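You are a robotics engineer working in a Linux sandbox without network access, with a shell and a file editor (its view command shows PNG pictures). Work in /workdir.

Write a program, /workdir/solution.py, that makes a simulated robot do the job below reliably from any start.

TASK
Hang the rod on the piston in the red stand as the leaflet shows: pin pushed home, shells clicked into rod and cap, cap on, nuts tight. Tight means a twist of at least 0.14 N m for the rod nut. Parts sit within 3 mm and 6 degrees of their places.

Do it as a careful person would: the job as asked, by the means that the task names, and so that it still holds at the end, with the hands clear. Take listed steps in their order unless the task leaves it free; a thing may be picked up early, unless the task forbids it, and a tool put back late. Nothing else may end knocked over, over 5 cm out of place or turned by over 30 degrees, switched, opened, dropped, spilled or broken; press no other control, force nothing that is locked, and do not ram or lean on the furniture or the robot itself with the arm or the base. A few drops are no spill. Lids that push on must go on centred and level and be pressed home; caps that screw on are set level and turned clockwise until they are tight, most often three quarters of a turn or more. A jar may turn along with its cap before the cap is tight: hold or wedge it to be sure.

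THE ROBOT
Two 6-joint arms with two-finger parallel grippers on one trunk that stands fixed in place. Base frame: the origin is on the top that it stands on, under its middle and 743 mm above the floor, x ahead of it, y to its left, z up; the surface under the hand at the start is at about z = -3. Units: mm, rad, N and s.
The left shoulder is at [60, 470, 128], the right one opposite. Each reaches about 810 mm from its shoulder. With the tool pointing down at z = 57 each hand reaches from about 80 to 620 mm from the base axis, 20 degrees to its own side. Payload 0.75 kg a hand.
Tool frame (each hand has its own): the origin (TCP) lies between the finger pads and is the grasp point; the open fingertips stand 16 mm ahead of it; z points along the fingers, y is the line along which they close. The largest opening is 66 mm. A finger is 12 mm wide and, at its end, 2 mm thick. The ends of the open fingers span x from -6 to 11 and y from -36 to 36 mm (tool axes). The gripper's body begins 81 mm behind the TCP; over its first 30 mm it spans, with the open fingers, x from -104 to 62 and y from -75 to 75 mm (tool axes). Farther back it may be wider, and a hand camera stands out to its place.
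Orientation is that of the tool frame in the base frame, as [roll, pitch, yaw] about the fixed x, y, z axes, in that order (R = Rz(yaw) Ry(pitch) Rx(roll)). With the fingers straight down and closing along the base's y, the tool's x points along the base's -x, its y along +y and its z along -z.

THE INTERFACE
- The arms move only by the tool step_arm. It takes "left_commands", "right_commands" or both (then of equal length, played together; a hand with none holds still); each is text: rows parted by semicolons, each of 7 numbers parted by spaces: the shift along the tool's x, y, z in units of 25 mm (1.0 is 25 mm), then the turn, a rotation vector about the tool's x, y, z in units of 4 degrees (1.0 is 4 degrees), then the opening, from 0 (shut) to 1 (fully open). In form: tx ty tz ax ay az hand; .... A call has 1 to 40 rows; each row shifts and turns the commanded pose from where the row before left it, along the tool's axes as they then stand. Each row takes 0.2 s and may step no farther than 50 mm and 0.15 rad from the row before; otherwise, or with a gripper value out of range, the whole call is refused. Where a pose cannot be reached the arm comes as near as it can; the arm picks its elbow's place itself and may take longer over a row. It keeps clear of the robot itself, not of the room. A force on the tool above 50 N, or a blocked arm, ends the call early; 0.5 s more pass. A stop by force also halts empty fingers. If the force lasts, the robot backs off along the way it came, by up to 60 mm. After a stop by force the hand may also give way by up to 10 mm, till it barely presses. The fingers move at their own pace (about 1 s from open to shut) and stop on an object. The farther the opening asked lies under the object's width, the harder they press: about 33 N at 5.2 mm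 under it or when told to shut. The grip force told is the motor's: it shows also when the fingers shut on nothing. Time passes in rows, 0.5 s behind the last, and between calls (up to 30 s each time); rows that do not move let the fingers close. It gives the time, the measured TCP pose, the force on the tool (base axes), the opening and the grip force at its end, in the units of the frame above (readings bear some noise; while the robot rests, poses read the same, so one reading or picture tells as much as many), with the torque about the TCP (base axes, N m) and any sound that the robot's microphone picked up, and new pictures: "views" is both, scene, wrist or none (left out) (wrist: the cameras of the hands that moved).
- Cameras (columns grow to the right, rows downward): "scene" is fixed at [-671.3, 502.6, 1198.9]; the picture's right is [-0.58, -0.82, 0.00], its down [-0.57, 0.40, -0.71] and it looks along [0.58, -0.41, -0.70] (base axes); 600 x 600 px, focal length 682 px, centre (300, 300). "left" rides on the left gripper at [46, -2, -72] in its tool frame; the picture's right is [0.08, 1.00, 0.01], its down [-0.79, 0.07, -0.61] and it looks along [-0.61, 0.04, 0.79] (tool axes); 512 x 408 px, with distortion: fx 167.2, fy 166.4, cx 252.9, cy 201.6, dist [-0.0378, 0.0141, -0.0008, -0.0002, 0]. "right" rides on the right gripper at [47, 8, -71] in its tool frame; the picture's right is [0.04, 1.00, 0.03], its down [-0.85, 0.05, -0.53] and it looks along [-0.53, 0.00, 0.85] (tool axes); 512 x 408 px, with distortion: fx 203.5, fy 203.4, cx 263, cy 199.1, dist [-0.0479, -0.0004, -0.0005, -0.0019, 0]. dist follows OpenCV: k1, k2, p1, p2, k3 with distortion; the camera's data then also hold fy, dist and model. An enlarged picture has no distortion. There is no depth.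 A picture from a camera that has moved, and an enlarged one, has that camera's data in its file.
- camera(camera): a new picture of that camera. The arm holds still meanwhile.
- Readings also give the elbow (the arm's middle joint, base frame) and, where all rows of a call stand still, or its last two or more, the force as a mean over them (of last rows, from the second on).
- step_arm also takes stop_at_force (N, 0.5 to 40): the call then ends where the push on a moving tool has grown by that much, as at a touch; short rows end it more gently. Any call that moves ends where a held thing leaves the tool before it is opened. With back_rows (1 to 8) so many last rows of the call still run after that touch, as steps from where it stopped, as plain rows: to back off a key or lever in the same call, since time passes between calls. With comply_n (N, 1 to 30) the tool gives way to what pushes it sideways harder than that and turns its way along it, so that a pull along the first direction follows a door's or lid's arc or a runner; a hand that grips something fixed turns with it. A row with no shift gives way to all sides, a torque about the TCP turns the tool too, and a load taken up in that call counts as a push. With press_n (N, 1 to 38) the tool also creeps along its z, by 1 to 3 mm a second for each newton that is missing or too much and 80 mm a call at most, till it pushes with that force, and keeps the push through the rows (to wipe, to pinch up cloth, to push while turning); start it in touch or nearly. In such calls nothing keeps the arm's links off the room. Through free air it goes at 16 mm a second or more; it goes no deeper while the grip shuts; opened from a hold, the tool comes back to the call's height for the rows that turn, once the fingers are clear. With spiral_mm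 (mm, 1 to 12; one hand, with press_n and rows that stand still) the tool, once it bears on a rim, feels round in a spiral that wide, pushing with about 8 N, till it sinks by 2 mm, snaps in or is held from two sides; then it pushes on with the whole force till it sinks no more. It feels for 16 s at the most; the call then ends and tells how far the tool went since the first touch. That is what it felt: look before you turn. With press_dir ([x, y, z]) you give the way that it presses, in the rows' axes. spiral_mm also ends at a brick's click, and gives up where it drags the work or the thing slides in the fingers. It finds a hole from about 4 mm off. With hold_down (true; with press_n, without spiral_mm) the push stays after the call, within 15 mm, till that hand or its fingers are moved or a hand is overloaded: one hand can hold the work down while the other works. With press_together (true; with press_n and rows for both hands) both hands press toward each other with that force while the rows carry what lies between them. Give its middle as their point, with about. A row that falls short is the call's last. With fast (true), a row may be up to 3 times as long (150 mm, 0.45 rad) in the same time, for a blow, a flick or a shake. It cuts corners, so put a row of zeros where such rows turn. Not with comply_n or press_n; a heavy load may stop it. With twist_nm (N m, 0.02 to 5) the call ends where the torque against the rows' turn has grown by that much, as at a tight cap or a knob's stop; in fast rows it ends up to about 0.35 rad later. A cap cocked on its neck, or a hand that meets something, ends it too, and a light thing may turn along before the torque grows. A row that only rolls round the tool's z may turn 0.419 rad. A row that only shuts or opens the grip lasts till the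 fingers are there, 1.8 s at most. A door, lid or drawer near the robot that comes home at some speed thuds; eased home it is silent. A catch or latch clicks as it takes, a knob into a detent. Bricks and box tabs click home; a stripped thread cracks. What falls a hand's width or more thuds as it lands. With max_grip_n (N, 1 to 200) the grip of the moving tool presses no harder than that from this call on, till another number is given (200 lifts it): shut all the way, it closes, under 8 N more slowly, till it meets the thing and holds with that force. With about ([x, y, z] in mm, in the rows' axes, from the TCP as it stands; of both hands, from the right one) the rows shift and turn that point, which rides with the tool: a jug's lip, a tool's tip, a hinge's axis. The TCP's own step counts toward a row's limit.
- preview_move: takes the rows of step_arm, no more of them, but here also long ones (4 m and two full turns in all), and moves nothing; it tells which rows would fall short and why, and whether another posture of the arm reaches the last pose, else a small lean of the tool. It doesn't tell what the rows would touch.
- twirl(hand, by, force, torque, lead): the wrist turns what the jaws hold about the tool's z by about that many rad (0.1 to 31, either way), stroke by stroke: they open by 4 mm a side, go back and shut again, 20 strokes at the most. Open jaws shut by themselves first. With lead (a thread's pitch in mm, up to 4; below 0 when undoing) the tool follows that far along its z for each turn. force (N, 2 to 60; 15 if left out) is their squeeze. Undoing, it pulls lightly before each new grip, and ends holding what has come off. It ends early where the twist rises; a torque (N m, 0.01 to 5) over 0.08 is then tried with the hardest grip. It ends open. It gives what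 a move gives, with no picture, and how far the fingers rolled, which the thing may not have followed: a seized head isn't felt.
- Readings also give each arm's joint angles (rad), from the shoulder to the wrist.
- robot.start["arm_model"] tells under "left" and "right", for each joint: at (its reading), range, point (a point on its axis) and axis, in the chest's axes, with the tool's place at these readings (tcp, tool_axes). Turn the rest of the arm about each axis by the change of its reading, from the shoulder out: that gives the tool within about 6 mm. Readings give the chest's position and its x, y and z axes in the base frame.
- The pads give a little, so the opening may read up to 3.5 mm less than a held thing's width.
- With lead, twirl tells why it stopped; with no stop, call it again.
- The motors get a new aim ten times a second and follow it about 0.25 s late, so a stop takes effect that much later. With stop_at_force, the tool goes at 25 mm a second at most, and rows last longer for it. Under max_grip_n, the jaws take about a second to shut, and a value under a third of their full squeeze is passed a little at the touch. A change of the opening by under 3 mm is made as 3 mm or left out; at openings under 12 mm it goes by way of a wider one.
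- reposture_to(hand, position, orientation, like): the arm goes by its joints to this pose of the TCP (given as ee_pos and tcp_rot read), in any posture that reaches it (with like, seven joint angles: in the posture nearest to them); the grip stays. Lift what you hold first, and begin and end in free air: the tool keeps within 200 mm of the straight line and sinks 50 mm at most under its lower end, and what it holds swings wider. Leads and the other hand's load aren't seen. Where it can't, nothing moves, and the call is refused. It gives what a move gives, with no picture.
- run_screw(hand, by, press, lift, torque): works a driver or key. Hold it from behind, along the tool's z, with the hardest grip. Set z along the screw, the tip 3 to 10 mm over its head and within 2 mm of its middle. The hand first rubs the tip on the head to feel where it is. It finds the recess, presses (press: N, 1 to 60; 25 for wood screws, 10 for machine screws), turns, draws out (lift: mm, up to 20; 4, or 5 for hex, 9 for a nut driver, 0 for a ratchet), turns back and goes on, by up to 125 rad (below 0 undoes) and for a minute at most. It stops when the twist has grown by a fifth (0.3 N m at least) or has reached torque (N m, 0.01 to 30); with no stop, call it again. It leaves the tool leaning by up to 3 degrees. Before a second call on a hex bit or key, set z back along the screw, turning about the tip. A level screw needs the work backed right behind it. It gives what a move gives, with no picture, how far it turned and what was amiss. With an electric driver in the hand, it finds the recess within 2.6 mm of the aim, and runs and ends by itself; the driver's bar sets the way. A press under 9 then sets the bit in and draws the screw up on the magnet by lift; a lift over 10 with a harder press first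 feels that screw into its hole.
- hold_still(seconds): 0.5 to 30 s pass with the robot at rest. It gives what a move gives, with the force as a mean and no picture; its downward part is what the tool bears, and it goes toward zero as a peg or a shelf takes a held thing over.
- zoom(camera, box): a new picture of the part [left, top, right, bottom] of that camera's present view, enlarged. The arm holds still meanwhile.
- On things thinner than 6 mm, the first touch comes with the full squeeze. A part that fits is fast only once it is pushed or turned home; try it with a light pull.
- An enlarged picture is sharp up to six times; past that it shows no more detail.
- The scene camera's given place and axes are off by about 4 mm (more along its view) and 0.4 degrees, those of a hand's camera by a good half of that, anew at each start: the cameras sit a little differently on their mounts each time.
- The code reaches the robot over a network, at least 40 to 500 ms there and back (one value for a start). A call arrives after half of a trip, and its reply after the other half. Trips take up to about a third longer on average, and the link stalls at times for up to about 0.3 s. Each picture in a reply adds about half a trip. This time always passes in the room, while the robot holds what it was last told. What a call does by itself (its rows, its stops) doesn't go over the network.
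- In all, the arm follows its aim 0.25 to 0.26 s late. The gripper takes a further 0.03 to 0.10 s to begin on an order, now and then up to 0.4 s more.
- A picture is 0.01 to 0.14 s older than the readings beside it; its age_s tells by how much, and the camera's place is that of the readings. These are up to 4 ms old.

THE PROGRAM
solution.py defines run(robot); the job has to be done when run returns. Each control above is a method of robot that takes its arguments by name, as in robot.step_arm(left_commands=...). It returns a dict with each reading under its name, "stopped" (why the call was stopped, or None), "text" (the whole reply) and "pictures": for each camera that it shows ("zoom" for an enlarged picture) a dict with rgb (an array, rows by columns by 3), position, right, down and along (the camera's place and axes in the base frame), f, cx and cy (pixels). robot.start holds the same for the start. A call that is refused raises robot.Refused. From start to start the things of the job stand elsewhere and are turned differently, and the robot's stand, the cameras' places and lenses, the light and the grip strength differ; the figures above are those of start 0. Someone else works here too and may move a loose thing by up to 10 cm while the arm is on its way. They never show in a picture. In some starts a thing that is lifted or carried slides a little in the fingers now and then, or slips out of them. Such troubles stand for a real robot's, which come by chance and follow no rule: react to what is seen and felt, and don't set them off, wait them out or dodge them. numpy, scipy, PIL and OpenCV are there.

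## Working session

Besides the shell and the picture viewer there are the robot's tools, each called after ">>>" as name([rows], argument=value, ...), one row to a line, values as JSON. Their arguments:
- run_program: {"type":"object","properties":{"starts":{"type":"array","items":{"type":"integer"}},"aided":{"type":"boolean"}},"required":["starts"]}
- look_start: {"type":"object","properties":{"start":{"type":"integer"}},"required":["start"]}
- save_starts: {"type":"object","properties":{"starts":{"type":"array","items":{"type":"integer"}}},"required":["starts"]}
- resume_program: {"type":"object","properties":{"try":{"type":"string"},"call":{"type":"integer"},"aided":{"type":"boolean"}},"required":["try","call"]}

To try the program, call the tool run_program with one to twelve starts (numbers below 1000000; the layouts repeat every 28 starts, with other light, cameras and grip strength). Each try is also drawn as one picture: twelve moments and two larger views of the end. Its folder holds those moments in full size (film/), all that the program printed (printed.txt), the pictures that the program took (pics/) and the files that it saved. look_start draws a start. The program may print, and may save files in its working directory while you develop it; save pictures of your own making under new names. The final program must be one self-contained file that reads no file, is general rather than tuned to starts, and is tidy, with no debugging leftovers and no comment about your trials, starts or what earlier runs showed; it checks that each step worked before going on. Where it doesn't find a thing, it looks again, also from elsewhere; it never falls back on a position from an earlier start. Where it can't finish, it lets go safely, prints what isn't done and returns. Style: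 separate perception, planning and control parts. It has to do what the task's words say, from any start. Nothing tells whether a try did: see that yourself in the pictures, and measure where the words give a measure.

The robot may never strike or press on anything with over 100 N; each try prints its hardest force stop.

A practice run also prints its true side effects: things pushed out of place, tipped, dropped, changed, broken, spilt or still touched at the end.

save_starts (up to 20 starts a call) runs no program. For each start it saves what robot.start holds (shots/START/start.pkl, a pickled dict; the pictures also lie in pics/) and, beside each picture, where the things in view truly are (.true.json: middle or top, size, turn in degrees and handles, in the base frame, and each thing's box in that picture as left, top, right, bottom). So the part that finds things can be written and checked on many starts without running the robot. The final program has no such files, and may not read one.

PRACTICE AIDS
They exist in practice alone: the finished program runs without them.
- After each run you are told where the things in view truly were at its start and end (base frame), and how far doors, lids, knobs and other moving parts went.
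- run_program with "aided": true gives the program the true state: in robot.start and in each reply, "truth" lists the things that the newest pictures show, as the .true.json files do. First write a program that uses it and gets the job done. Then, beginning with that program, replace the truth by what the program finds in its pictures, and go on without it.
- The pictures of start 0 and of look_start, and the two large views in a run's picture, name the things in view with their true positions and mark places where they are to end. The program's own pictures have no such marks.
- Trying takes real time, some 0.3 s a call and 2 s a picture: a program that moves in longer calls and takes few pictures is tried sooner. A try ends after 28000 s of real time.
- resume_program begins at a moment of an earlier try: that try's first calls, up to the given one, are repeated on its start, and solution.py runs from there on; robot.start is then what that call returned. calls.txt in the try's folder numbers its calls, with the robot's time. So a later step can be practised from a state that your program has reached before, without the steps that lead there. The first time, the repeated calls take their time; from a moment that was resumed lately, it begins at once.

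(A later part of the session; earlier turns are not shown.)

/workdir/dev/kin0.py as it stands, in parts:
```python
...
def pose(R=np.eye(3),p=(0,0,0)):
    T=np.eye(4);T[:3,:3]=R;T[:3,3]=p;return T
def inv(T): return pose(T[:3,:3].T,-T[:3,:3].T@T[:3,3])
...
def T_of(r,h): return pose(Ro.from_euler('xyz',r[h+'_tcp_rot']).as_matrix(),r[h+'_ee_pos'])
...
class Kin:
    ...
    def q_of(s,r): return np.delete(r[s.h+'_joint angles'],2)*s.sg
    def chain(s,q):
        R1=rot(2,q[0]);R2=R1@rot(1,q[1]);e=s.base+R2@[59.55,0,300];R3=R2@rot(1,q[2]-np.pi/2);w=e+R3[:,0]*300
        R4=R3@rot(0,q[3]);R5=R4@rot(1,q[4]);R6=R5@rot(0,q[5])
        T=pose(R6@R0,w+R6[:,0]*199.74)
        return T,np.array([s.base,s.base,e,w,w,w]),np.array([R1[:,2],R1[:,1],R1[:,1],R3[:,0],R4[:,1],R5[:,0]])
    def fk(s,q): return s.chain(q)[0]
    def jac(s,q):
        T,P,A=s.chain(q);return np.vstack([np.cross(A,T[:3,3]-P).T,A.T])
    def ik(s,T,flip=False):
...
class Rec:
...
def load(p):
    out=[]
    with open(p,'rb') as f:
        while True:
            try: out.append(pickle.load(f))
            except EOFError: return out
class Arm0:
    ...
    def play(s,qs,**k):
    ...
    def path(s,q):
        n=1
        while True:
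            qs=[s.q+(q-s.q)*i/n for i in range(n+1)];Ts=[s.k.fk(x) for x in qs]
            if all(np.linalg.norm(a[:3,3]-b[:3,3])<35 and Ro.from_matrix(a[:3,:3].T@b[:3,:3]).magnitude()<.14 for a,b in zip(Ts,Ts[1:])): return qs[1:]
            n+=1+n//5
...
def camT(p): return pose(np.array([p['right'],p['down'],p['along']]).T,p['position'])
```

View /workdir/view/a.png

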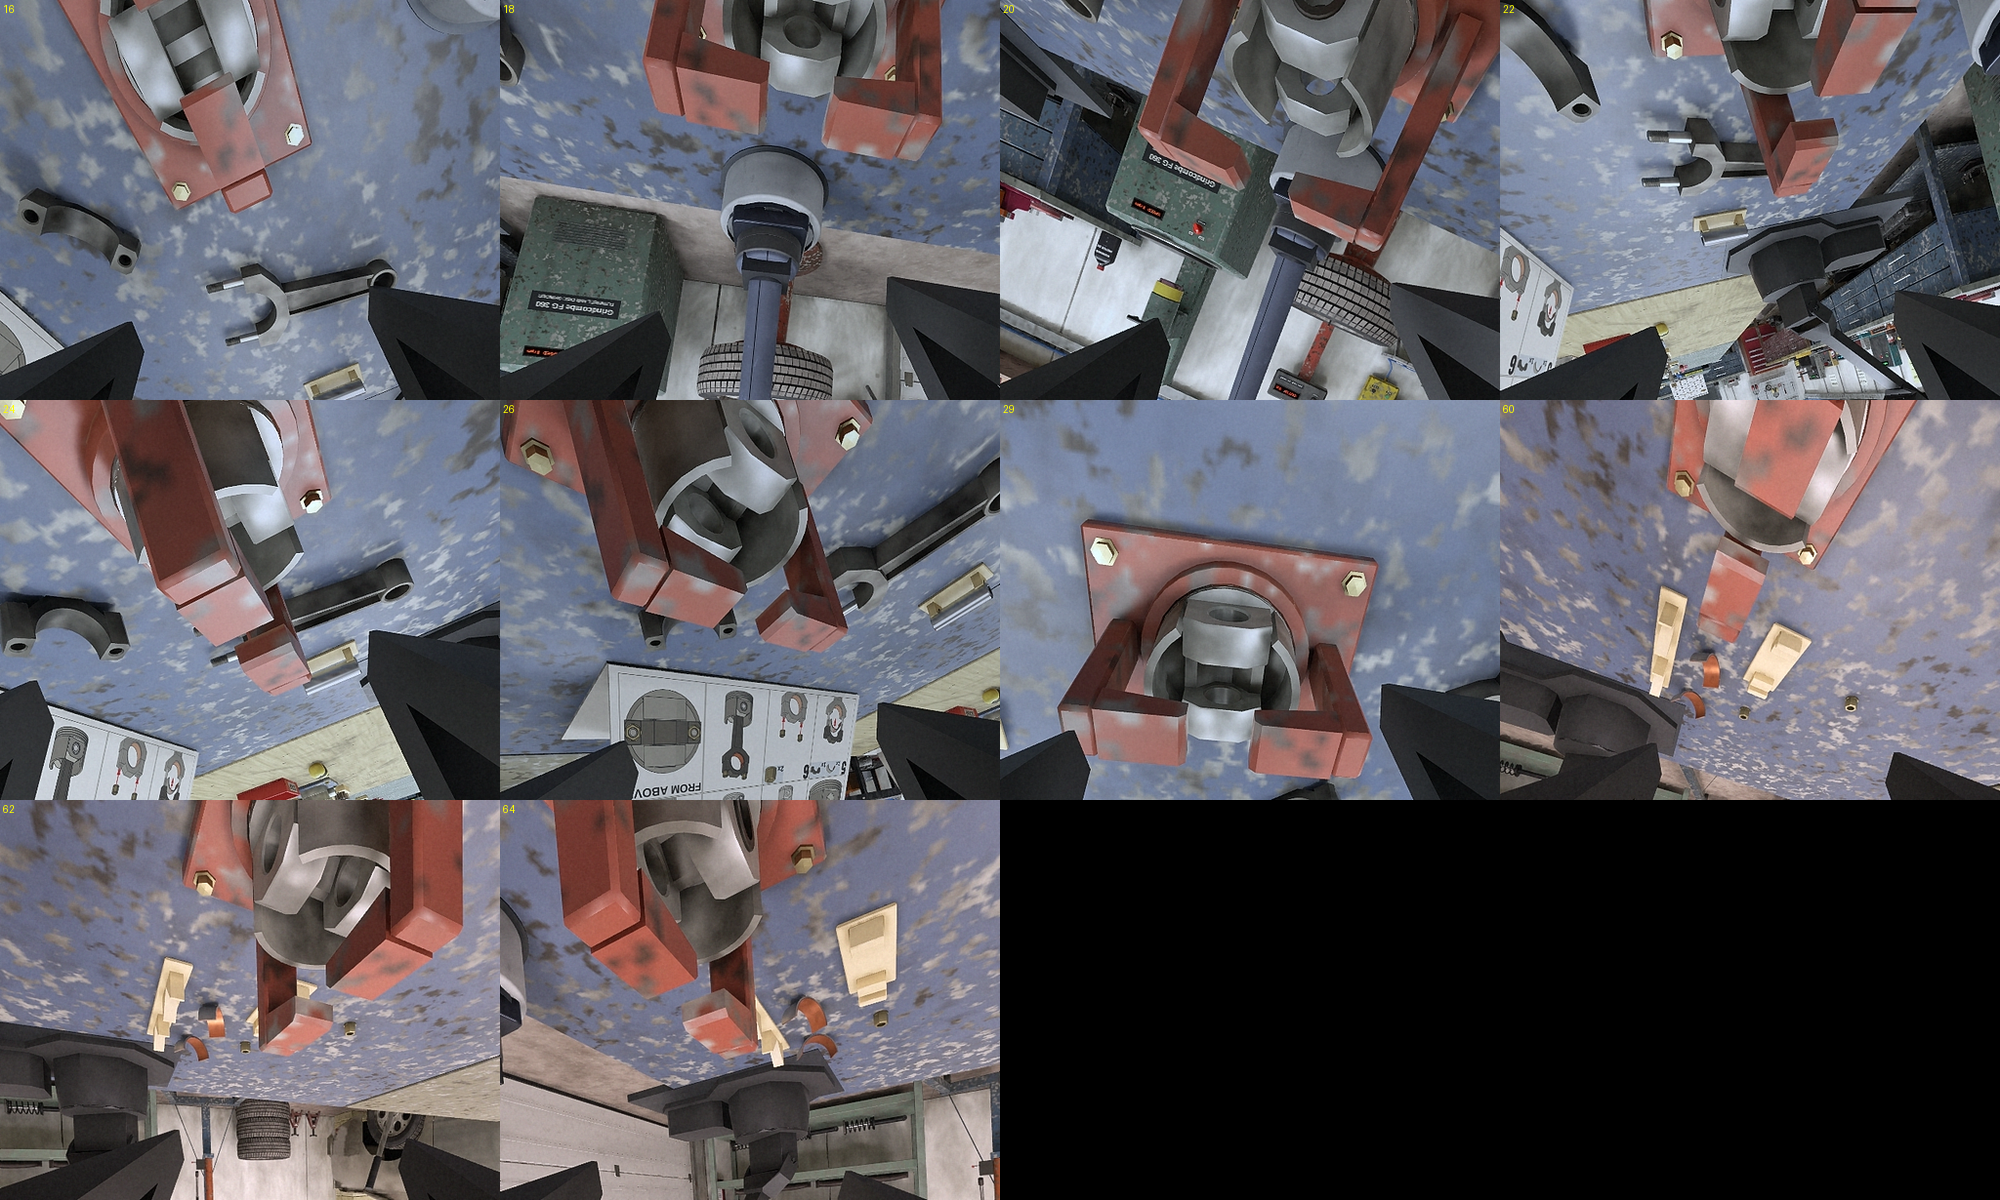

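View /workdir/view/b.png

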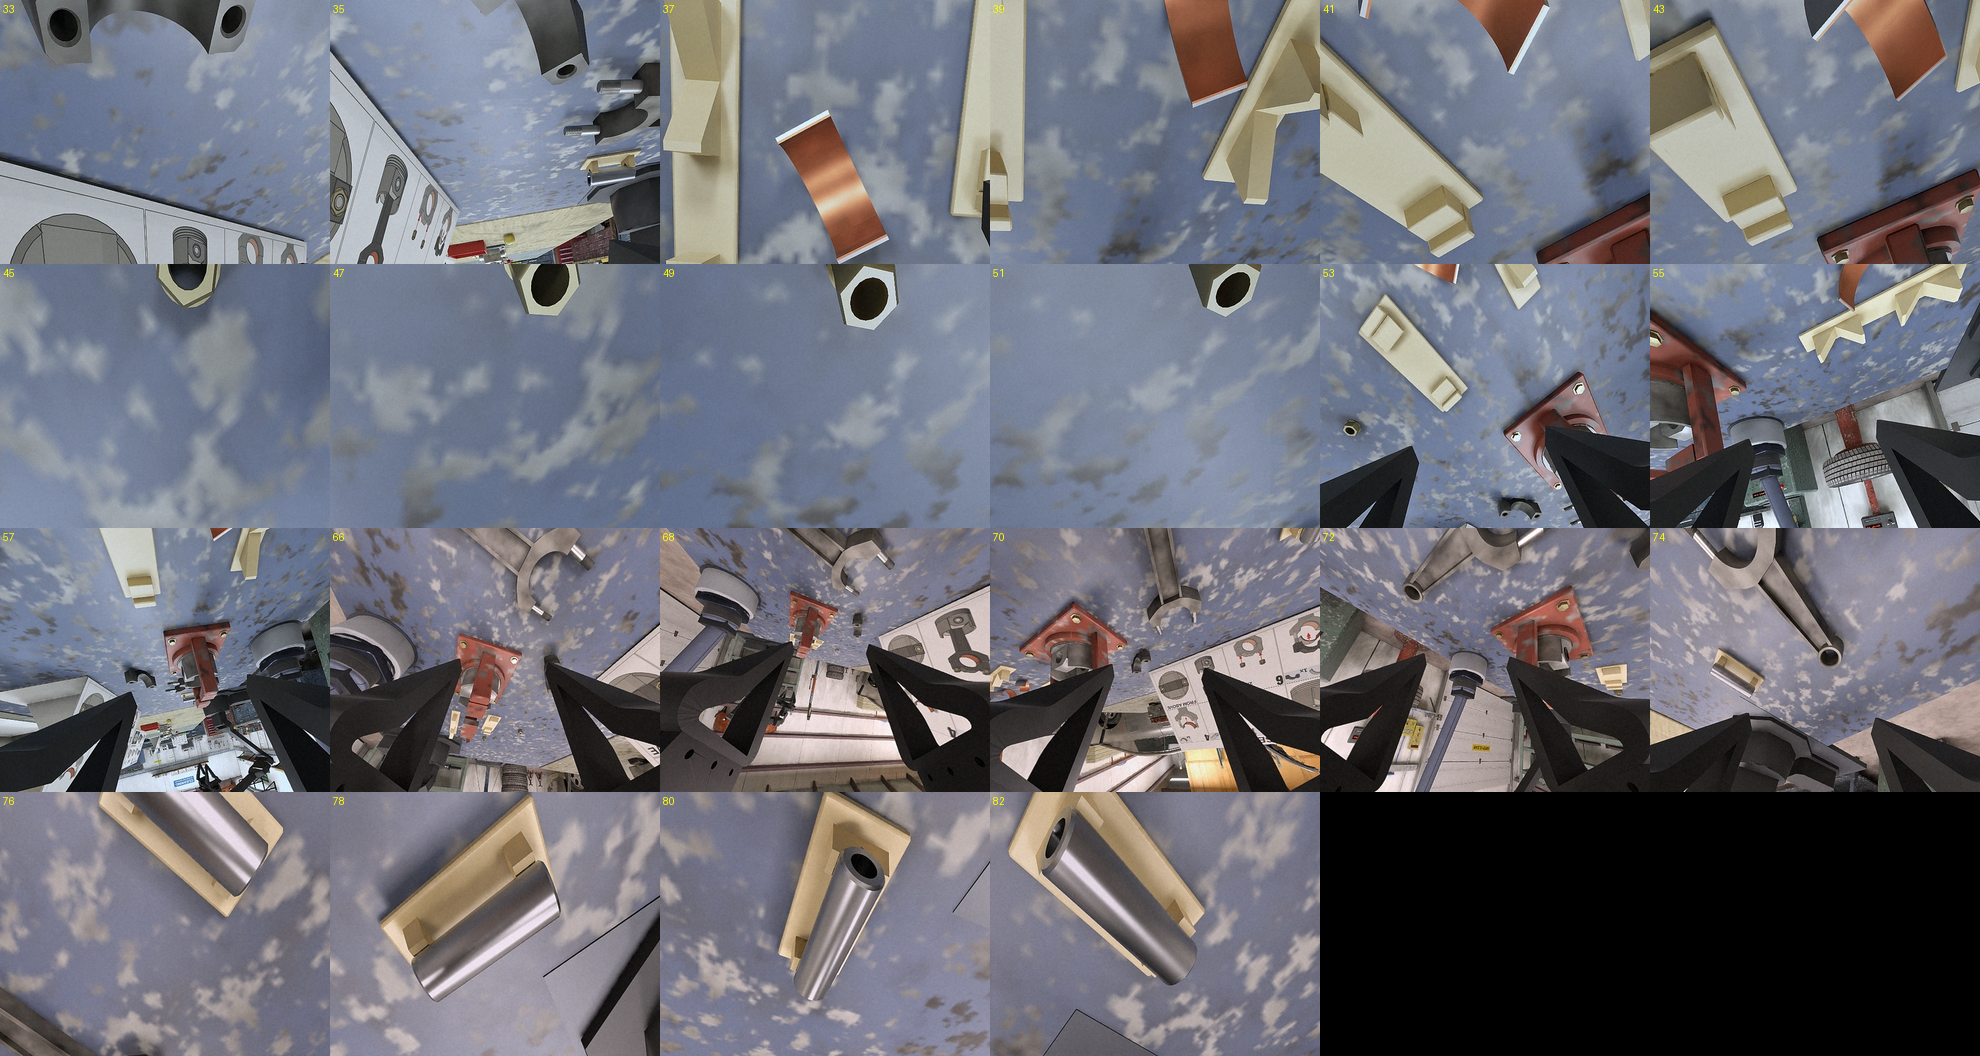

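```bash
cd /workdir; cat > dev/loc0.py <<'E'
import cv2
from kin0 import *
from scipy.optimize import least_squares
def twist(x): return pose(Ro.from_rotvec(x[3:6]).as_matrix(),x[:3])
def untwist(T): return np.r_[T[:3,3],Ro.from_matrix(T[:3,:3]).as_rotvec()]
def ortho(T):
    u,_,v=np.linalg.svd(T[:3,:3]);return pose(u@v,T[:3,3])
class View:
    def __init__(s,p,T=None,off=None):
        s.rgb=p['rgb'];s.T=ortho(camT(p)) if T is None else T;s.T0=ortho(camT(p))
        s.dist=np.array(p['dist'],float) if 'dist' in p else None
        s.f=np.array([p['f'],p.get('fy',p['f'])]);s.c=np.array([p['cx'],p['cy']])-(.5 if off is None else off)
        L=np.log(s.rgb.astype(np.float32)+12);s.tint=L[...,2]-L[...,0]
    def proj(s,P,T=None):
        T=s.T if T is None else T
        X=(P-T[:3,3])@T[:3,:3];z=np.maximum(X[...,2],1e-3);x=X[...,0]/z;y=X[...,1]/z
        if s.dist is not None:
            k1,k2,p1,p2,k3=s.dist;r=np.minimum(x*x+y*y,4);g=1+r*(k1+r*(k2+r*k3))
            xc,yc=np.clip(x,-2,2),np.clip(y,-2,2)
            x,y=x*g+2*p1*xc*yc+p2*(r+2*xc*xc),y*g+p1*(r+2*yc*yc)+2*p2*xc*yc
        return np.stack([x*s.f[0]+s.c[0],y*s.f[1]+s.c[1]],-1)
X0,Y0,NX,NY=-80,-600,700,1200
def grid(z,res=1.):
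    x,y=np.meshgrid(X0+np.arange(0,NX,res),Y0+np.arange(0,NY,res),indexing='ij');return np.stack([x,y,np.full_like(x,z)],-1)
def flat(v,G,img=None):
    uv=v.proj(G).astype(np.float32);h,w=v.tint.shape
    d=G-v.T[:3,3];dist=np.linalg.norm(d,axis=-1);depth=d@v.T[:3,2]
    ok=(uv[...,0]>1)&(uv[...,0]<w-2)&(uv[...,1]>1)&(uv[...,1]<h-2)&(depth>.5*dist)&(-d[...,2]>.3*dist)
    return cv2.remap(cv2.GaussianBlur(v.tint,(0,0),.9) if img is None else img,uv[...,0],uv[...,1],cv2.INTER_LINEAR),ok
def band(a,ok):
    m=ok.astype(np.float32);b=a-cv2.GaussianBlur(a*m,(0,0),6)/(cv2.GaussianBlur(m,(0,0),6)+1e-3)
    return np.clip(cv2.GaussianBlur(b*m,(0,0),.8),-.2,.2)*m
def match(A,okA,M,okM,half,rad,step):
    out=[];k=2*half+1
    ca=cv2.boxFilter(okA.astype(np.float32),-1,(k,k));cm=cv2.boxFilter(okM.astype(np.float32),-1,(k,k))
    for i in range(half+rad,A.shape[0]-half-rad,step):
        for j in range(half+rad,A.shape[1]-half-rad,step):
            if ca[i,j]<.9 or cm[i,j]<.7: continue
            c=cv2.matchTemplate(M[i-half-rad:i+half+rad+1,j-half-rad:j+half+rad+1],A[i-half:i+half+1,j-half:j+half+1],cv2.TM_CCOEFF_NORMED)
            a,b=np.unravel_index(c.argmax(),c.shape)
            if c[a,b]<.6 or min(a,b)==0 or max(a,b)==2*rad: continue
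            H=np.array([[c[a+1,b]+c[a-1,b]-2*c[a,b],(c[a+1,b+1]+c[a-1,b-1]-c[a+1,b-1]-c[a-1,b+1])/4],[0,c[a,b+1]+c[a,b-1]-2*c[a,b]]]);H[1,0]=H[0,1]
            if np.linalg.det(H)<1e-5: continue
            d=-np.linalg.solve(H,[(c[a+1,b]-c[a-1,b])/2,(c[a,b+1]-c[a,b-1])/2])
            out.append([i,j,i+a-rad+d[0],j+b-rad+d[1],c[a,b]])
    return np.array(out).reshape(-1,5)
def locate(v,M,okM,G,z):
    for half,rad,step,tol in((20,45,25,4),(16,6,20,1.),(14,3,14,.5)):
        a,ok=flat(v,G);m=match(band(a,ok),ok,M,okM,half,rad,step)
        if len(m)<8: return None
        uv=v.proj(np.c_[m[:,0]+X0,m[:,1]+Y0,np.full(len(m),z)]);P=np.c_[m[:,2]+X0,m[:,3]+Y0,np.full(len(m),z)]
        H,inl=cv2.findHomography(m[:,:2],m[:,2:4],cv2.RANSAC,tol*1.5);inl=inl.ravel()>0
        uv,P=uv[inl],P[inl]
        f=least_squares(lambda x:(v.proj(P,v.T@twist(x))-uv).ravel(),np.zeros(6),loss='soft_l1',f_scale=.3,x_scale=[1,1,1,.005,.005,.005])
        v.T=v.T@twist(f.x)
    v.uv,v.P=uv,P
    return len(P),np.sqrt(np.mean(f.fun**2))
E
cat > dev/t3.py <<'E'
import sys,time;sys.path.insert(0,'/workdir/dev')
from loc0 import *
np.set_printoptions(precision=2,suppress=True,linewidth=200)
L=load(sys.argv[1]+'/log.pkl');z=float(sys.argv[2]);G=grid(z)
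S=np.zeros((NX,NY),np.float32);N=S.copy();C=np.zeros((NX,NY,3),np.uint8)
for n,t,k,r in L:
    if n=='zoom' and t=='tile':
        v=View(r['pictures']['zoom']);a,ok=flat(v,G);S+=band(a,ok);N+=ok;C[ok]=flat(v,G,v.rgb)[0][ok]
M=S/np.maximum(N,1);okM=N>0
cv2.imwrite('view/a.png',np.vstack([C[:600,:,::-1],cv2.cvtColor(np.clip(128+M[:600]*800,0,255).astype(np.uint8),cv2.COLOR_GRAY2BGR)]))
out=[]
for i,(n,t,k,r) in enumerate(L):
    for h in('left','right'):
        if h in r['pictures'] and n!='start':
            t0=time.time();v=View(r['pictures'][h]);o=locate(v,M,okM,G,z)
            if o is None: print(i,h,'fail');continue
            Tt=T_of(r,h);E=inv(Tt)@v.T@inv(v.T0)@Tt;e=untwist(E);Ew=v.T@inv(v.T0)@Tt
            print(i,h,o[0],round(o[1],2),'dpos w',Ew[:3,3]-Tt[:3,3],'rot w',np.degrees(Tt[:3,:3]@e[3:]),'rot t',np.degrees(e[3:]),'q',Kin(h).q_of(r))
            out.append((i,h,v,r,t))
pickle.dump(out,open('dev/loc.pkl','wb'))
E
time python3 dev/t3.py runs/005_start4 -0.4
```

```text
15 right 263 0.15 dpos w [-3.14 10.74 11.06] rot w [ 4.44  2.74 -1.41] rot t [-3.69 -3.62  1.6 ] q [ 1.28  0.67  0.58  0.03  1.82 -0.02]
17 right 200 0.18 dpos w [-0.38 10.17 12.43] rot w [ 4.2   2.67 -2.57] rot t [ 5.37 -1.37 -0.83] q [ 1.    0.8   0.52  0.68  2.16 -2.11]
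19 right 143 0.18 dpos w [10.84 11.35 12.91] rot w [ 3.19  1.66 -5.09] rot t [ 6.14  1.07 -0.15] q [ 0.75  0.65  1.2   0.95  1.91 -2.68]
21 right fail
23 right 5 0.14 dpos w [ 33.05 -22.51  44.64] rot w [-1.45  3.09  3.06] rot t [-3.82  2.46 -0.65] q [ 1.16 -0.27  2.25  0.34  0.55 -0.36]
25 right 107 0.15 dpos w [-7.04  2.    1.99] rot w [ 2.76  5.06 -2.04] rot t [-1.92  1.42  5.62] q [ 1.62 -0.2   2.15 -0.94  0.73  1.41]
27 right 316 0.25 dpos w [-4.41 12.22  8.73] rot w [ 4.4   2.55 -2.89] rot t [-4.37  2.56  2.91] q [ 1.17 -0.04  1.68 -0.01  1.51  1.16]
28 right 269 0.21 dpos w [-6.66 10.74  5.55] rot w [ 3.66  3.56 -2.01] rot t [-4.13  2.8   2.28] q [ 1.46  0.42  1.1  -0.17  1.68  1.2 ]
30 right 311 0.24 dpos w [-4.55 12.11  8.65] rot w [ 4.41  2.56 -2.94] rot t [-4.4   2.58  2.93] q [ 1.17 -0.02  1.66 -0.01  1.51  1.16]
31 right 309 0.24 dpos w [-4.66 12.04  8.59] rot w [ 4.4   2.59 -2.92] rot t [-4.4   2.61  2.91] q [ 1.17 -0.02  1.66 -0.01  1.51  1.16]
32 right 8 0.46 dpos w [36.71 44.56 54.63] rot w [-11.56   9.26  -4.28] rot t [ 4.23 13.59  5.9 ] q [ 1.05  0.29  1.76  0.28  0.32 -0.07]
34 right fail
36 right 221 0.23 dpos w [ 3.94 11.33 10.92] rot w [ 4.41  1.03 -4.99] rot t [-1.57  4.66  4.61] q [ 0.78 -0.39  2.45  0.33  0.98  1.93]
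38 right 149 0.16 dpos w [15.1  10.36 10.39] rot w [ 3.28 -0.37 -6.38] rot t [ 5.37 -3.97  2.65] q [ 0.5  -0.04  2.23  0.75  1.34 -1.9 ]
40 right 177 0.15 dpos w [ 8.87  1.87 15.18] rot w [ 5.08  1.12 -5.48] rot t [ 1.71 -4.45  5.86] q [ 0.76 -0.77  2.78  0.71  0.49 -0.92]
42 right 117 0.2 dpos w [21.17 -3.42  8.4 ] rot w [ 1.85 -0.64 -6.89] rot t [ 5.78 -3.33  2.63] q [ 0.04 -0.29  2.69  1.14  1.26 -2.1 ]
44 right 119 0.23 dpos w [ 3.57 13.63  8.01] rot w [ 5.39  0.94 -4.4 ] rot t [ 4.71 -3.61  3.74] q [ 0.8   0.16  1.77  0.12  1.26 -1.86]
46 right 29 0.3 dpos w [17.42  9.02 10.7 ] rot w [ 3.1  -0.31 -5.52] rot t [ 4.71 -3.66  2.13] q [ 0.37  0.44  1.56  0.69  1.56 -1.85]
48 right 78 0.17 dpos w [17.35 -6.5  11.85] rot w [ 3.45 -0.27 -6.73] rot t [ 3.92 -3.57  5.4 ] q [ 0.39 -0.12  2.33  1.1   0.63 -1.6 ]
50 right 75 0.22 dpos w [22.88 -5.51  9.59] rot w [ 2.15 -0.46 -6.78] rot t [ 5.52 -3.64  2.68] q [ 0.11  0.21  2.09  1.15  1.26 -1.99]
52 right 255 0.2 dpos w [-1.58 13.36  8.75] rot w [ 5.11  1.64 -3.74] rot t [-3.75 -3.69  3.89] q [ 1.03 -0.08  1.92  0.02  1.25 -0.03]
54 right 185 0.24 dpos w [ 6.18 15.19  7.29] rot w [ 4.02  0.58 -5.19] rot t [ 6.14 -2.25  0.81] q [ 0.71  0.27  1.69  0.5   1.79 -2.21]
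56 right 33 0.22 dpos w [15.56  5.71 14.5 ] rot w [ 3.69 -0.44 -6.15] rot t [ 4.95 -4.15  3.14] q [ 0.37 -0.33  2.4   0.87  1.21 -1.77]
59 left 181 0.15 dpos w [ 4.2  -3.16  7.15] rot w [-3.03 -1.65  0.19] rot t [-0.26 -3.38  0.68] q [-1.16  0.    1.72 -0.26  0.85  0.14]
61 left 129 0.15 dpos w [-10.49   0.74  -0.47] rot w [-0.16  0.82 -2.89] rot t [2.84 0.02 0.97] q [-1.57 -0.19  2.2   1.1   0.48 -1.27]
63 left 110 0.18 dpos w [12.05 -0.03  1.05] rot w [-1.67 -2.59  3.17] rot t [-4.36  0.16  0.76] q [-0.83  0.07  1.86 -1.06  1.14  1.79]
65 left 135 0.26 dpos w [ 1.55 -4.63  0.69] rot w [-3.17 -0.79 -0.63] rot t [ 0.12 -3.24  0.72] q [-1.16  0.05  1.82 -0.05  1.19  0.16]
67 left 109 0.19 dpos w [10.61  4.09  5.86] rot w [-1.6  -2.99  1.99] rot t [-2.9  -2.63  0.42] q [-0.81 -0.48  2.46 -0.72  0.72  0.9 ]
69 left 258 0.24 dpos w [-7.86 -0.44 -4.61] rot w [-0.2   2.15 -2.62] rot t [2.79 1.19 1.53] q [-1.72 -0.17  2.19  0.78  1.19 -1.48]
71 left 119 0.17 dpos w [ 4.54 -3.3  -1.75] rot w [-3.57 -2.22  1.62] rot t [-4.34 -0.69  0.99] q [-0.89  0.15  1.82 -0.56  1.46  1.7 ]
73 left 323 0.21 dpos w [-4.75 -3.15 -6.5 ] rot w [-3.54  1.14 -0.93] rot t [-2.44  2.51  1.56] q [-1.36  0.24  1.54  0.05  1.87  2.72]
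75 left 216 0.22 dpos w [ 4.13 -1.56  1.45] rot w [-2.93 -1.65 -0.48] rot t [ 0.06 -3.34  0.59] q [-0.89 -0.29  2.24 -0.06  1.1   0.2 ]
77 left 247 0.19 dpos w [-1.73  2.21 -8.18] rot w [-3.22  1.07 -1.22] rot t [1.73 2.81 1.45] q [-1.13  0.01  2.03  0.32  1.71 -2.17]
79 left 312 0.22 dpos w [-6.8   2.37 -7.2 ] rot w [-0.8   2.42 -2.2 ] rot t [1.36 2.57 1.69] q [-1.62 -0.41  2.45  0.66  1.44 -2.17]
81 left 202 0.25 dpos w [ 1.04  0.56 -4.92] rot w [-3.93 -2.13  0.23] rot t [-0.56  4.23  1.35] q [-0.67 -0.1   2.16 -0.14  1.67 -2.9 ]
real	0m28.970s
user	0m27.419s
sys	0m1.486s
```

View /workdir/view/a.png

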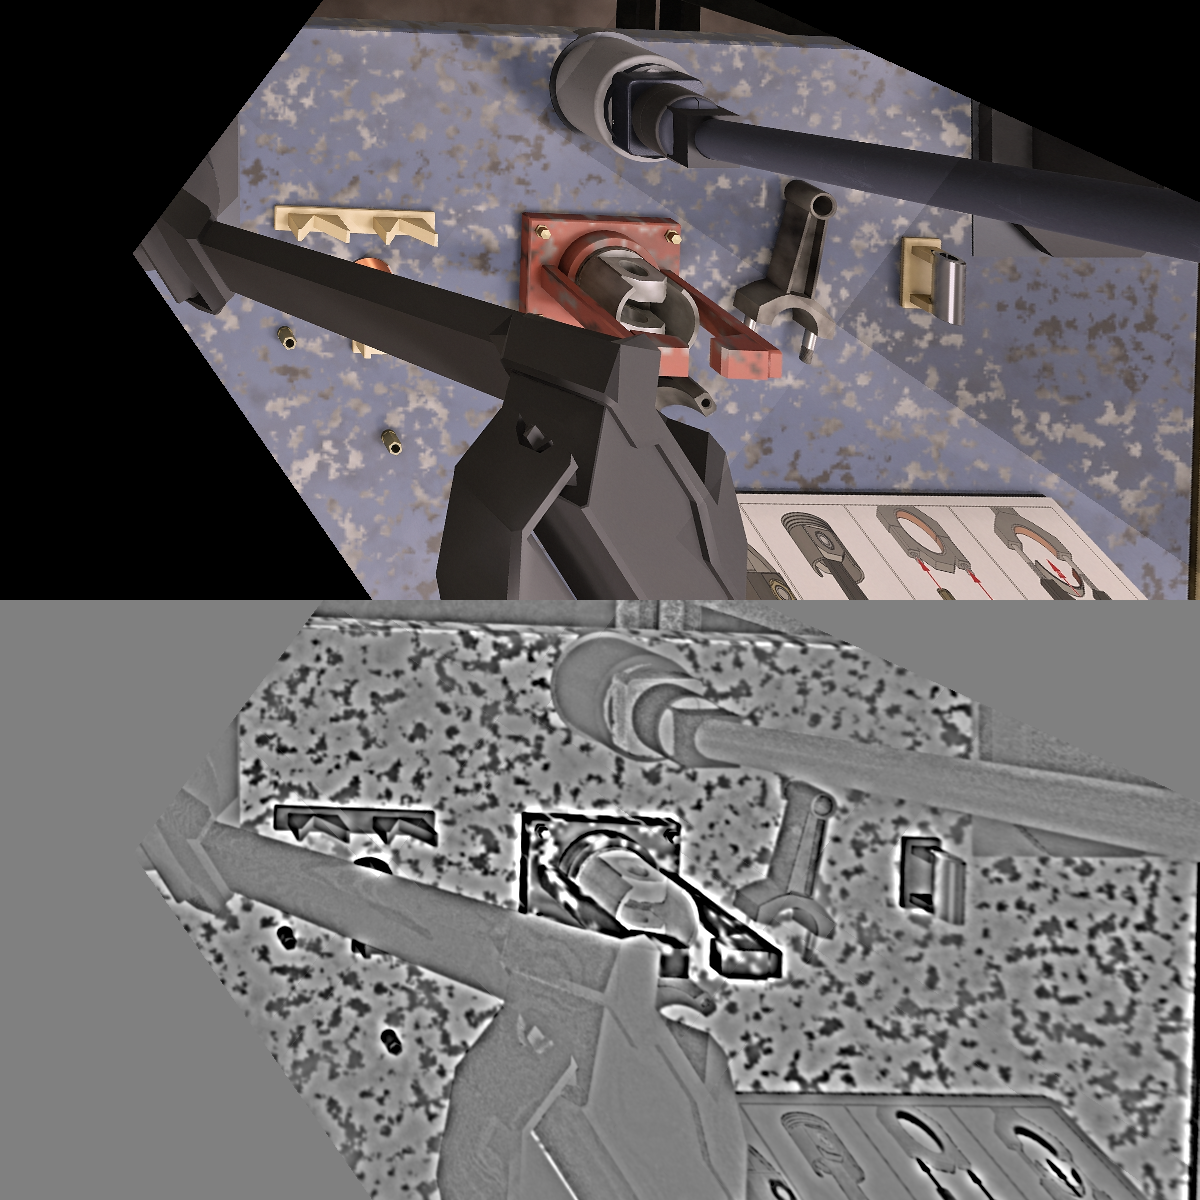

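```bash
cd /workdir; cat > dev/t4.py <<'E'
import sys,time;sys.path.insert(0,'/workdir/dev')
from loc0 import *
np.set_printoptions(precision=2,suppress=True,linewidth=200)
D=pickle.load(open('dev/loc.pkl','rb'))
def grav(k,q):
    T,P,A=k.chain(q);tau=np.zeros(6)
    for m,p,n in((.79,P[1]+(P[2]-P[1])*.87,2),(.73,P[2]+(P[3]-P[2])*.62,3),(.95,P[3]+T[:3,2]*85-T[:3,0]*8,6)):
        tau[:n]+=np.einsum('ij,ij->i',np.cross(p-P[:n],[0,0,-9.81*m/1000]),A[:n])
    return tau
for h in('right','left'):
    k=Kin(h);d=[x for x in D if x[1]==h and len(x[2].P)>60]
    X=inv(T_of(d[0][3],h))@d[0][2].T0
    qs=[k.ik(T_of(x[3],h)) for x in d];gs=[grav(k,q) for q in qs];dq=[x[4][1]-q for x,q in zip(d,qs)]
    for mode in ('off','grav','gain','sin','dq'):
        def res(x,raw=False):
            o=[]
            for q,g,e,c in zip(qs,gs,d,dq):
                qq=q+x[:6]*.03+(mode!='off')*x[18:24]*g*.01+(mode=='gain')*x[24:30]*q*.01+(mode=='sin')*(x[24:30]*np.sin(q)+x[30:36]*np.cos(q))*.01+(mode=='dq')*(x[24:30]*np.tanh(c/.002)*.005+x[30:36]*np.tanh(g/.03)*.005)
                T=twist(x[6:12]*[5,5,5,.007,.007,.007])@k.fk(qq)
                Tm=e[2].T@inv(X@twist(x[12:18]*[2,2,2,.004,.004,.004]))
                o.append(np.r_[Tm[:3,3]-T[:3,3],np.degrees(T[:3,:3]@untwist(inv(T)@Tm)[3:])])
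            o=np.array(o)
            return o if raw else np.r_[(o/[.4,.4,.4,.1,.1,.1]).ravel(),x]
        f=least_squares(res,np.zeros(36));x=f.x
        print(h,mode,len(d),res(x,True).std(0),'off',np.degrees(x[:6]*.03),'base',x[6:12],'he',x[12:18],'g',x[18:24],x[24:])
    print(res(x,True)[:8])
E
python3 dev/t4.py
```

```text
right off 17 [0.72 0.56 0.69 0.11 0.11 0.09] off [-0.97  0.12 -0.75  4.37 -2.46  1.36] base [-0.36  0.02  0.28  0.6   0.16 -0.37] he [-0.08  1.14 -1.15 -1.46 -1.52 -1.06] g [0. 0. 0. 0. 0. 0.] [0. 0. 0. 0. 0. 0. 0. 0. 0. 0. 0. 0.]
right grav 17 [0.66 0.58 0.67 0.12 0.12 0.08] off [-0.98  0.2  -0.44  4.41 -2.42  1.35] base [-0.35 -0.03  0.19  0.47  0.07 -0.36] he [-0.09  1.14 -1.14 -1.47 -1.41 -0.98] g [-0.   -0.02 -0.16 -0.14  0.29 -0.47] [0. 0. 0. 0. 0. 0. 0. 0. 0. 0. 0. 0.]
right gain 17 [0.46 0.4  0.55 0.11 0.1  0.1 ] off [-1.22 -0.51 -1.46  4.35 -2.4   1.41] base [-0.31 -0.06  0.27  0.41  0.26 -0.37] he [-0.13  0.74 -0.59 -1.5  -1.51 -1.05] g [-0.    0.18 -0.1   0.23  0.49 -0.79] [ 0.47 -0.37  0.73  0.13  0.25  0.02  0.    0.    0.    0.    0.    0.  ]
right sin 17 [0.47 0.35 0.5  0.11 0.1  0.1 ] off [-1.13 -0.53 -0.91  4.14 -2.29  1.45] base [-0.23 -0.03  0.37  0.53  0.16 -0.31] he [-0.06  0.69 -0.52 -1.52 -1.52 -1.06] g [-0.    0.15 -0.04  0.34  0.56 -0.8 ] [ 0.62 -0.05  0.09  0.28  0.18  0.08 -0.27  0.18 -0.94  0.4  -0.25  0.13]
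right dq 17 [0.62 0.55 0.61 0.1  0.1  0.09] off [-0.96  0.13 -0.68  4.38 -2.44  1.37] base [-0.42 -0.01  0.07  0.42  0.34 -0.41] he [ 0.    1.37 -1.26 -1.54 -1.35 -0.95] g [ 0.   -0.01 -0.05 -0.61 -0.27 -0.04] [-0.14  0.08 -0.11 -0.21 -0.12 -0.14  0.    0.01 -0.07  0.25  0.41 -0.59]
[[-0.08  1.05  1.22 -0.06 -0.05 -0.13]
 [-1.17  0.99 -0.45 -0.07 -0.15  0.19]
 [ 0.33  0.45 -0.3  -0.02 -0.04  0.02]
 [-0.22  0.69 -0.28 -0.04 -0.1   0.07]
 [ 0.31 -0.01  0.88 -0.02  0.03 -0.04]
 [-0.1   0.21  0.22 -0.17  0.11 -0.07]
 [ 0.25 -0.05  0.68 -0.03  0.05 -0.07]
 [ 0.23 -0.21  0.5  -0.03  0.09 -0.04]]
left off 12 [0.41 0.85 0.72 0.11 0.09 0.09] off [ 0.49  0.62  0.09 -1.6  -3.82  2.07] base [-0.36  1.75  0.62  0.05 -1.2   0.44] he [ 0.36 -0.1   0.91  0.61  0.28  0.35] g [0. 0. 0. 0. 0. 0.] [0. 0. 0. 0. 0. 0. 0. 0. 0. 0. 0. 0.]
left grav 12 [0.36 0.77 0.63 0.12 0.08 0.08] off [ 0.47  0.88  0.73 -1.61 -3.84  2.03] base [-0.32  1.78  0.68  0.05 -1.29  0.42] he [ 0.37 -0.07  0.89  0.35  0.24  0.32] g [ 0.   -0.07 -0.28  0.21  0.56 -0.15] [0. 0. 0. 0. 0. 0. 0. 0. 0. 0. 0. 0.]
left gain 12 [0.25 0.3  0.55 0.11 0.09 0.07] off [ 0.7  -0.31 -0.68 -1.62 -3.93  2.02] base [-0.31  1.86  0.28  0.35 -1.15  0.45] he [ 0.25 -0.11  0.96  0.41  0.3   0.39] g [-0.    0.29 -0.32  0.16  1.   -0.17] [ 0.36 -1.16  1.11  0.01  0.54 -0.06  0.    0.    0.    0.    0.    0.  ]
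left sin 12 [0.22 0.31 0.53 0.11 0.09 0.07] off [ 0.46 -0.07  0.29 -1.48 -3.23  2.  ] base [-0.33  1.96  0.31  0.33 -1.16  0.44] he [ 0.25 -0.15  0.95  0.5   0.35  0.41] g [-0.    0.29 -0.31 -0.05  1.27 -0.08] [ 0.11 -1.17 -0.23 -0.09 -0.29 -0.13  0.16 -0.23 -1.27 -0.28 -1.04 -0.  ]
left dq 12 [0.19 0.66 0.63 0.11 0.1  0.07] off [ 0.53  0.79  0.93 -1.62 -3.89  2.05] base [-0.22  1.46  1.03 -0.68 -1.65  0.33] he [ 0.37 -0.03  0.91  0.34  0.31  0.37] g [ 0.   -0.01 -0.31  0.29  0.51 -0.  ] [ 0.12 -0.01  0.13  0.44  0.61  0.16  0.    0.08  0.09  0.07  0.24  0.07]
[[-0.37 -0.85 -0.06 -0.03  0.03 -0.05]
 [-0.23 -0.03  0.16  0.05 -0.04 -0.01]
 [ 0.15 -0.69 -1.17 -0.    0.13 -0.08]
 [ 0.13 -0.81 -0.02  0.04 -0.09  0.01]
 [-0.21  0.54  0.08 -0.08  0.07 -0.09]
 [-0.16 -0.03  0.86  0.09  0.08  0.02]
 [ 0.1   0.43  0.06 -0.28 -0.07  0.08]
 [ 0.07 -1.07  1.13  0.08 -0.06  0.08]]
```

```bash
cd /workdir; cat > solution.py <<'E'
import sys;sys.path.insert(0,'/workdir/dev')
from col0 import *
def run(robot):
    robot=Rec(robot);a=Arm0(robot,'right');rng=np.random.default_rng(1)
    np.set_printoptions(precision=1,suppress=True,linewidth=200)
    def rep(n,q):
        T=T_of(a.r,a.h);qq=a.k.ik(T);tau=a.k.jac(qq).T@np.r_[np.array(a.r['right_wrist_force'])/1000,a.r['right_wrist_torque']]
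        print(n,'dq',(qq-q)*1000,'dp',T[:3,3]-a.k.fk(q)[:3,3],'tau',np.round(tau*10,1))
    for P in ([200,-100,180],[220,-300,100]):
        q0=a.k.ik(pose(np.diag([-1,1,-1.]),P));a.play(a.path(q0))
        for s in (1,-1,1,-1):
            a.play([q0+s*.04*t for t in [.5,1,1,.8,.6,.4,.3,.2,.1,0,0,0,0,0,0,0]]);rep('slow%+d'%s,q0)
        for name,amp,n,hold in (('d1',.02,12,1),('d2',.015,8,2),('d3',.02,16,2)):
            for i in range(4):
                q=q0+rng.normal(0,.015,6)
                a.play([q]+[q+(-1)**j*amp*(1-j/n) for j in range(n) for _ in range(hold)]+[q,q]);rep(name,q)
E
```

```text
(no output)
```

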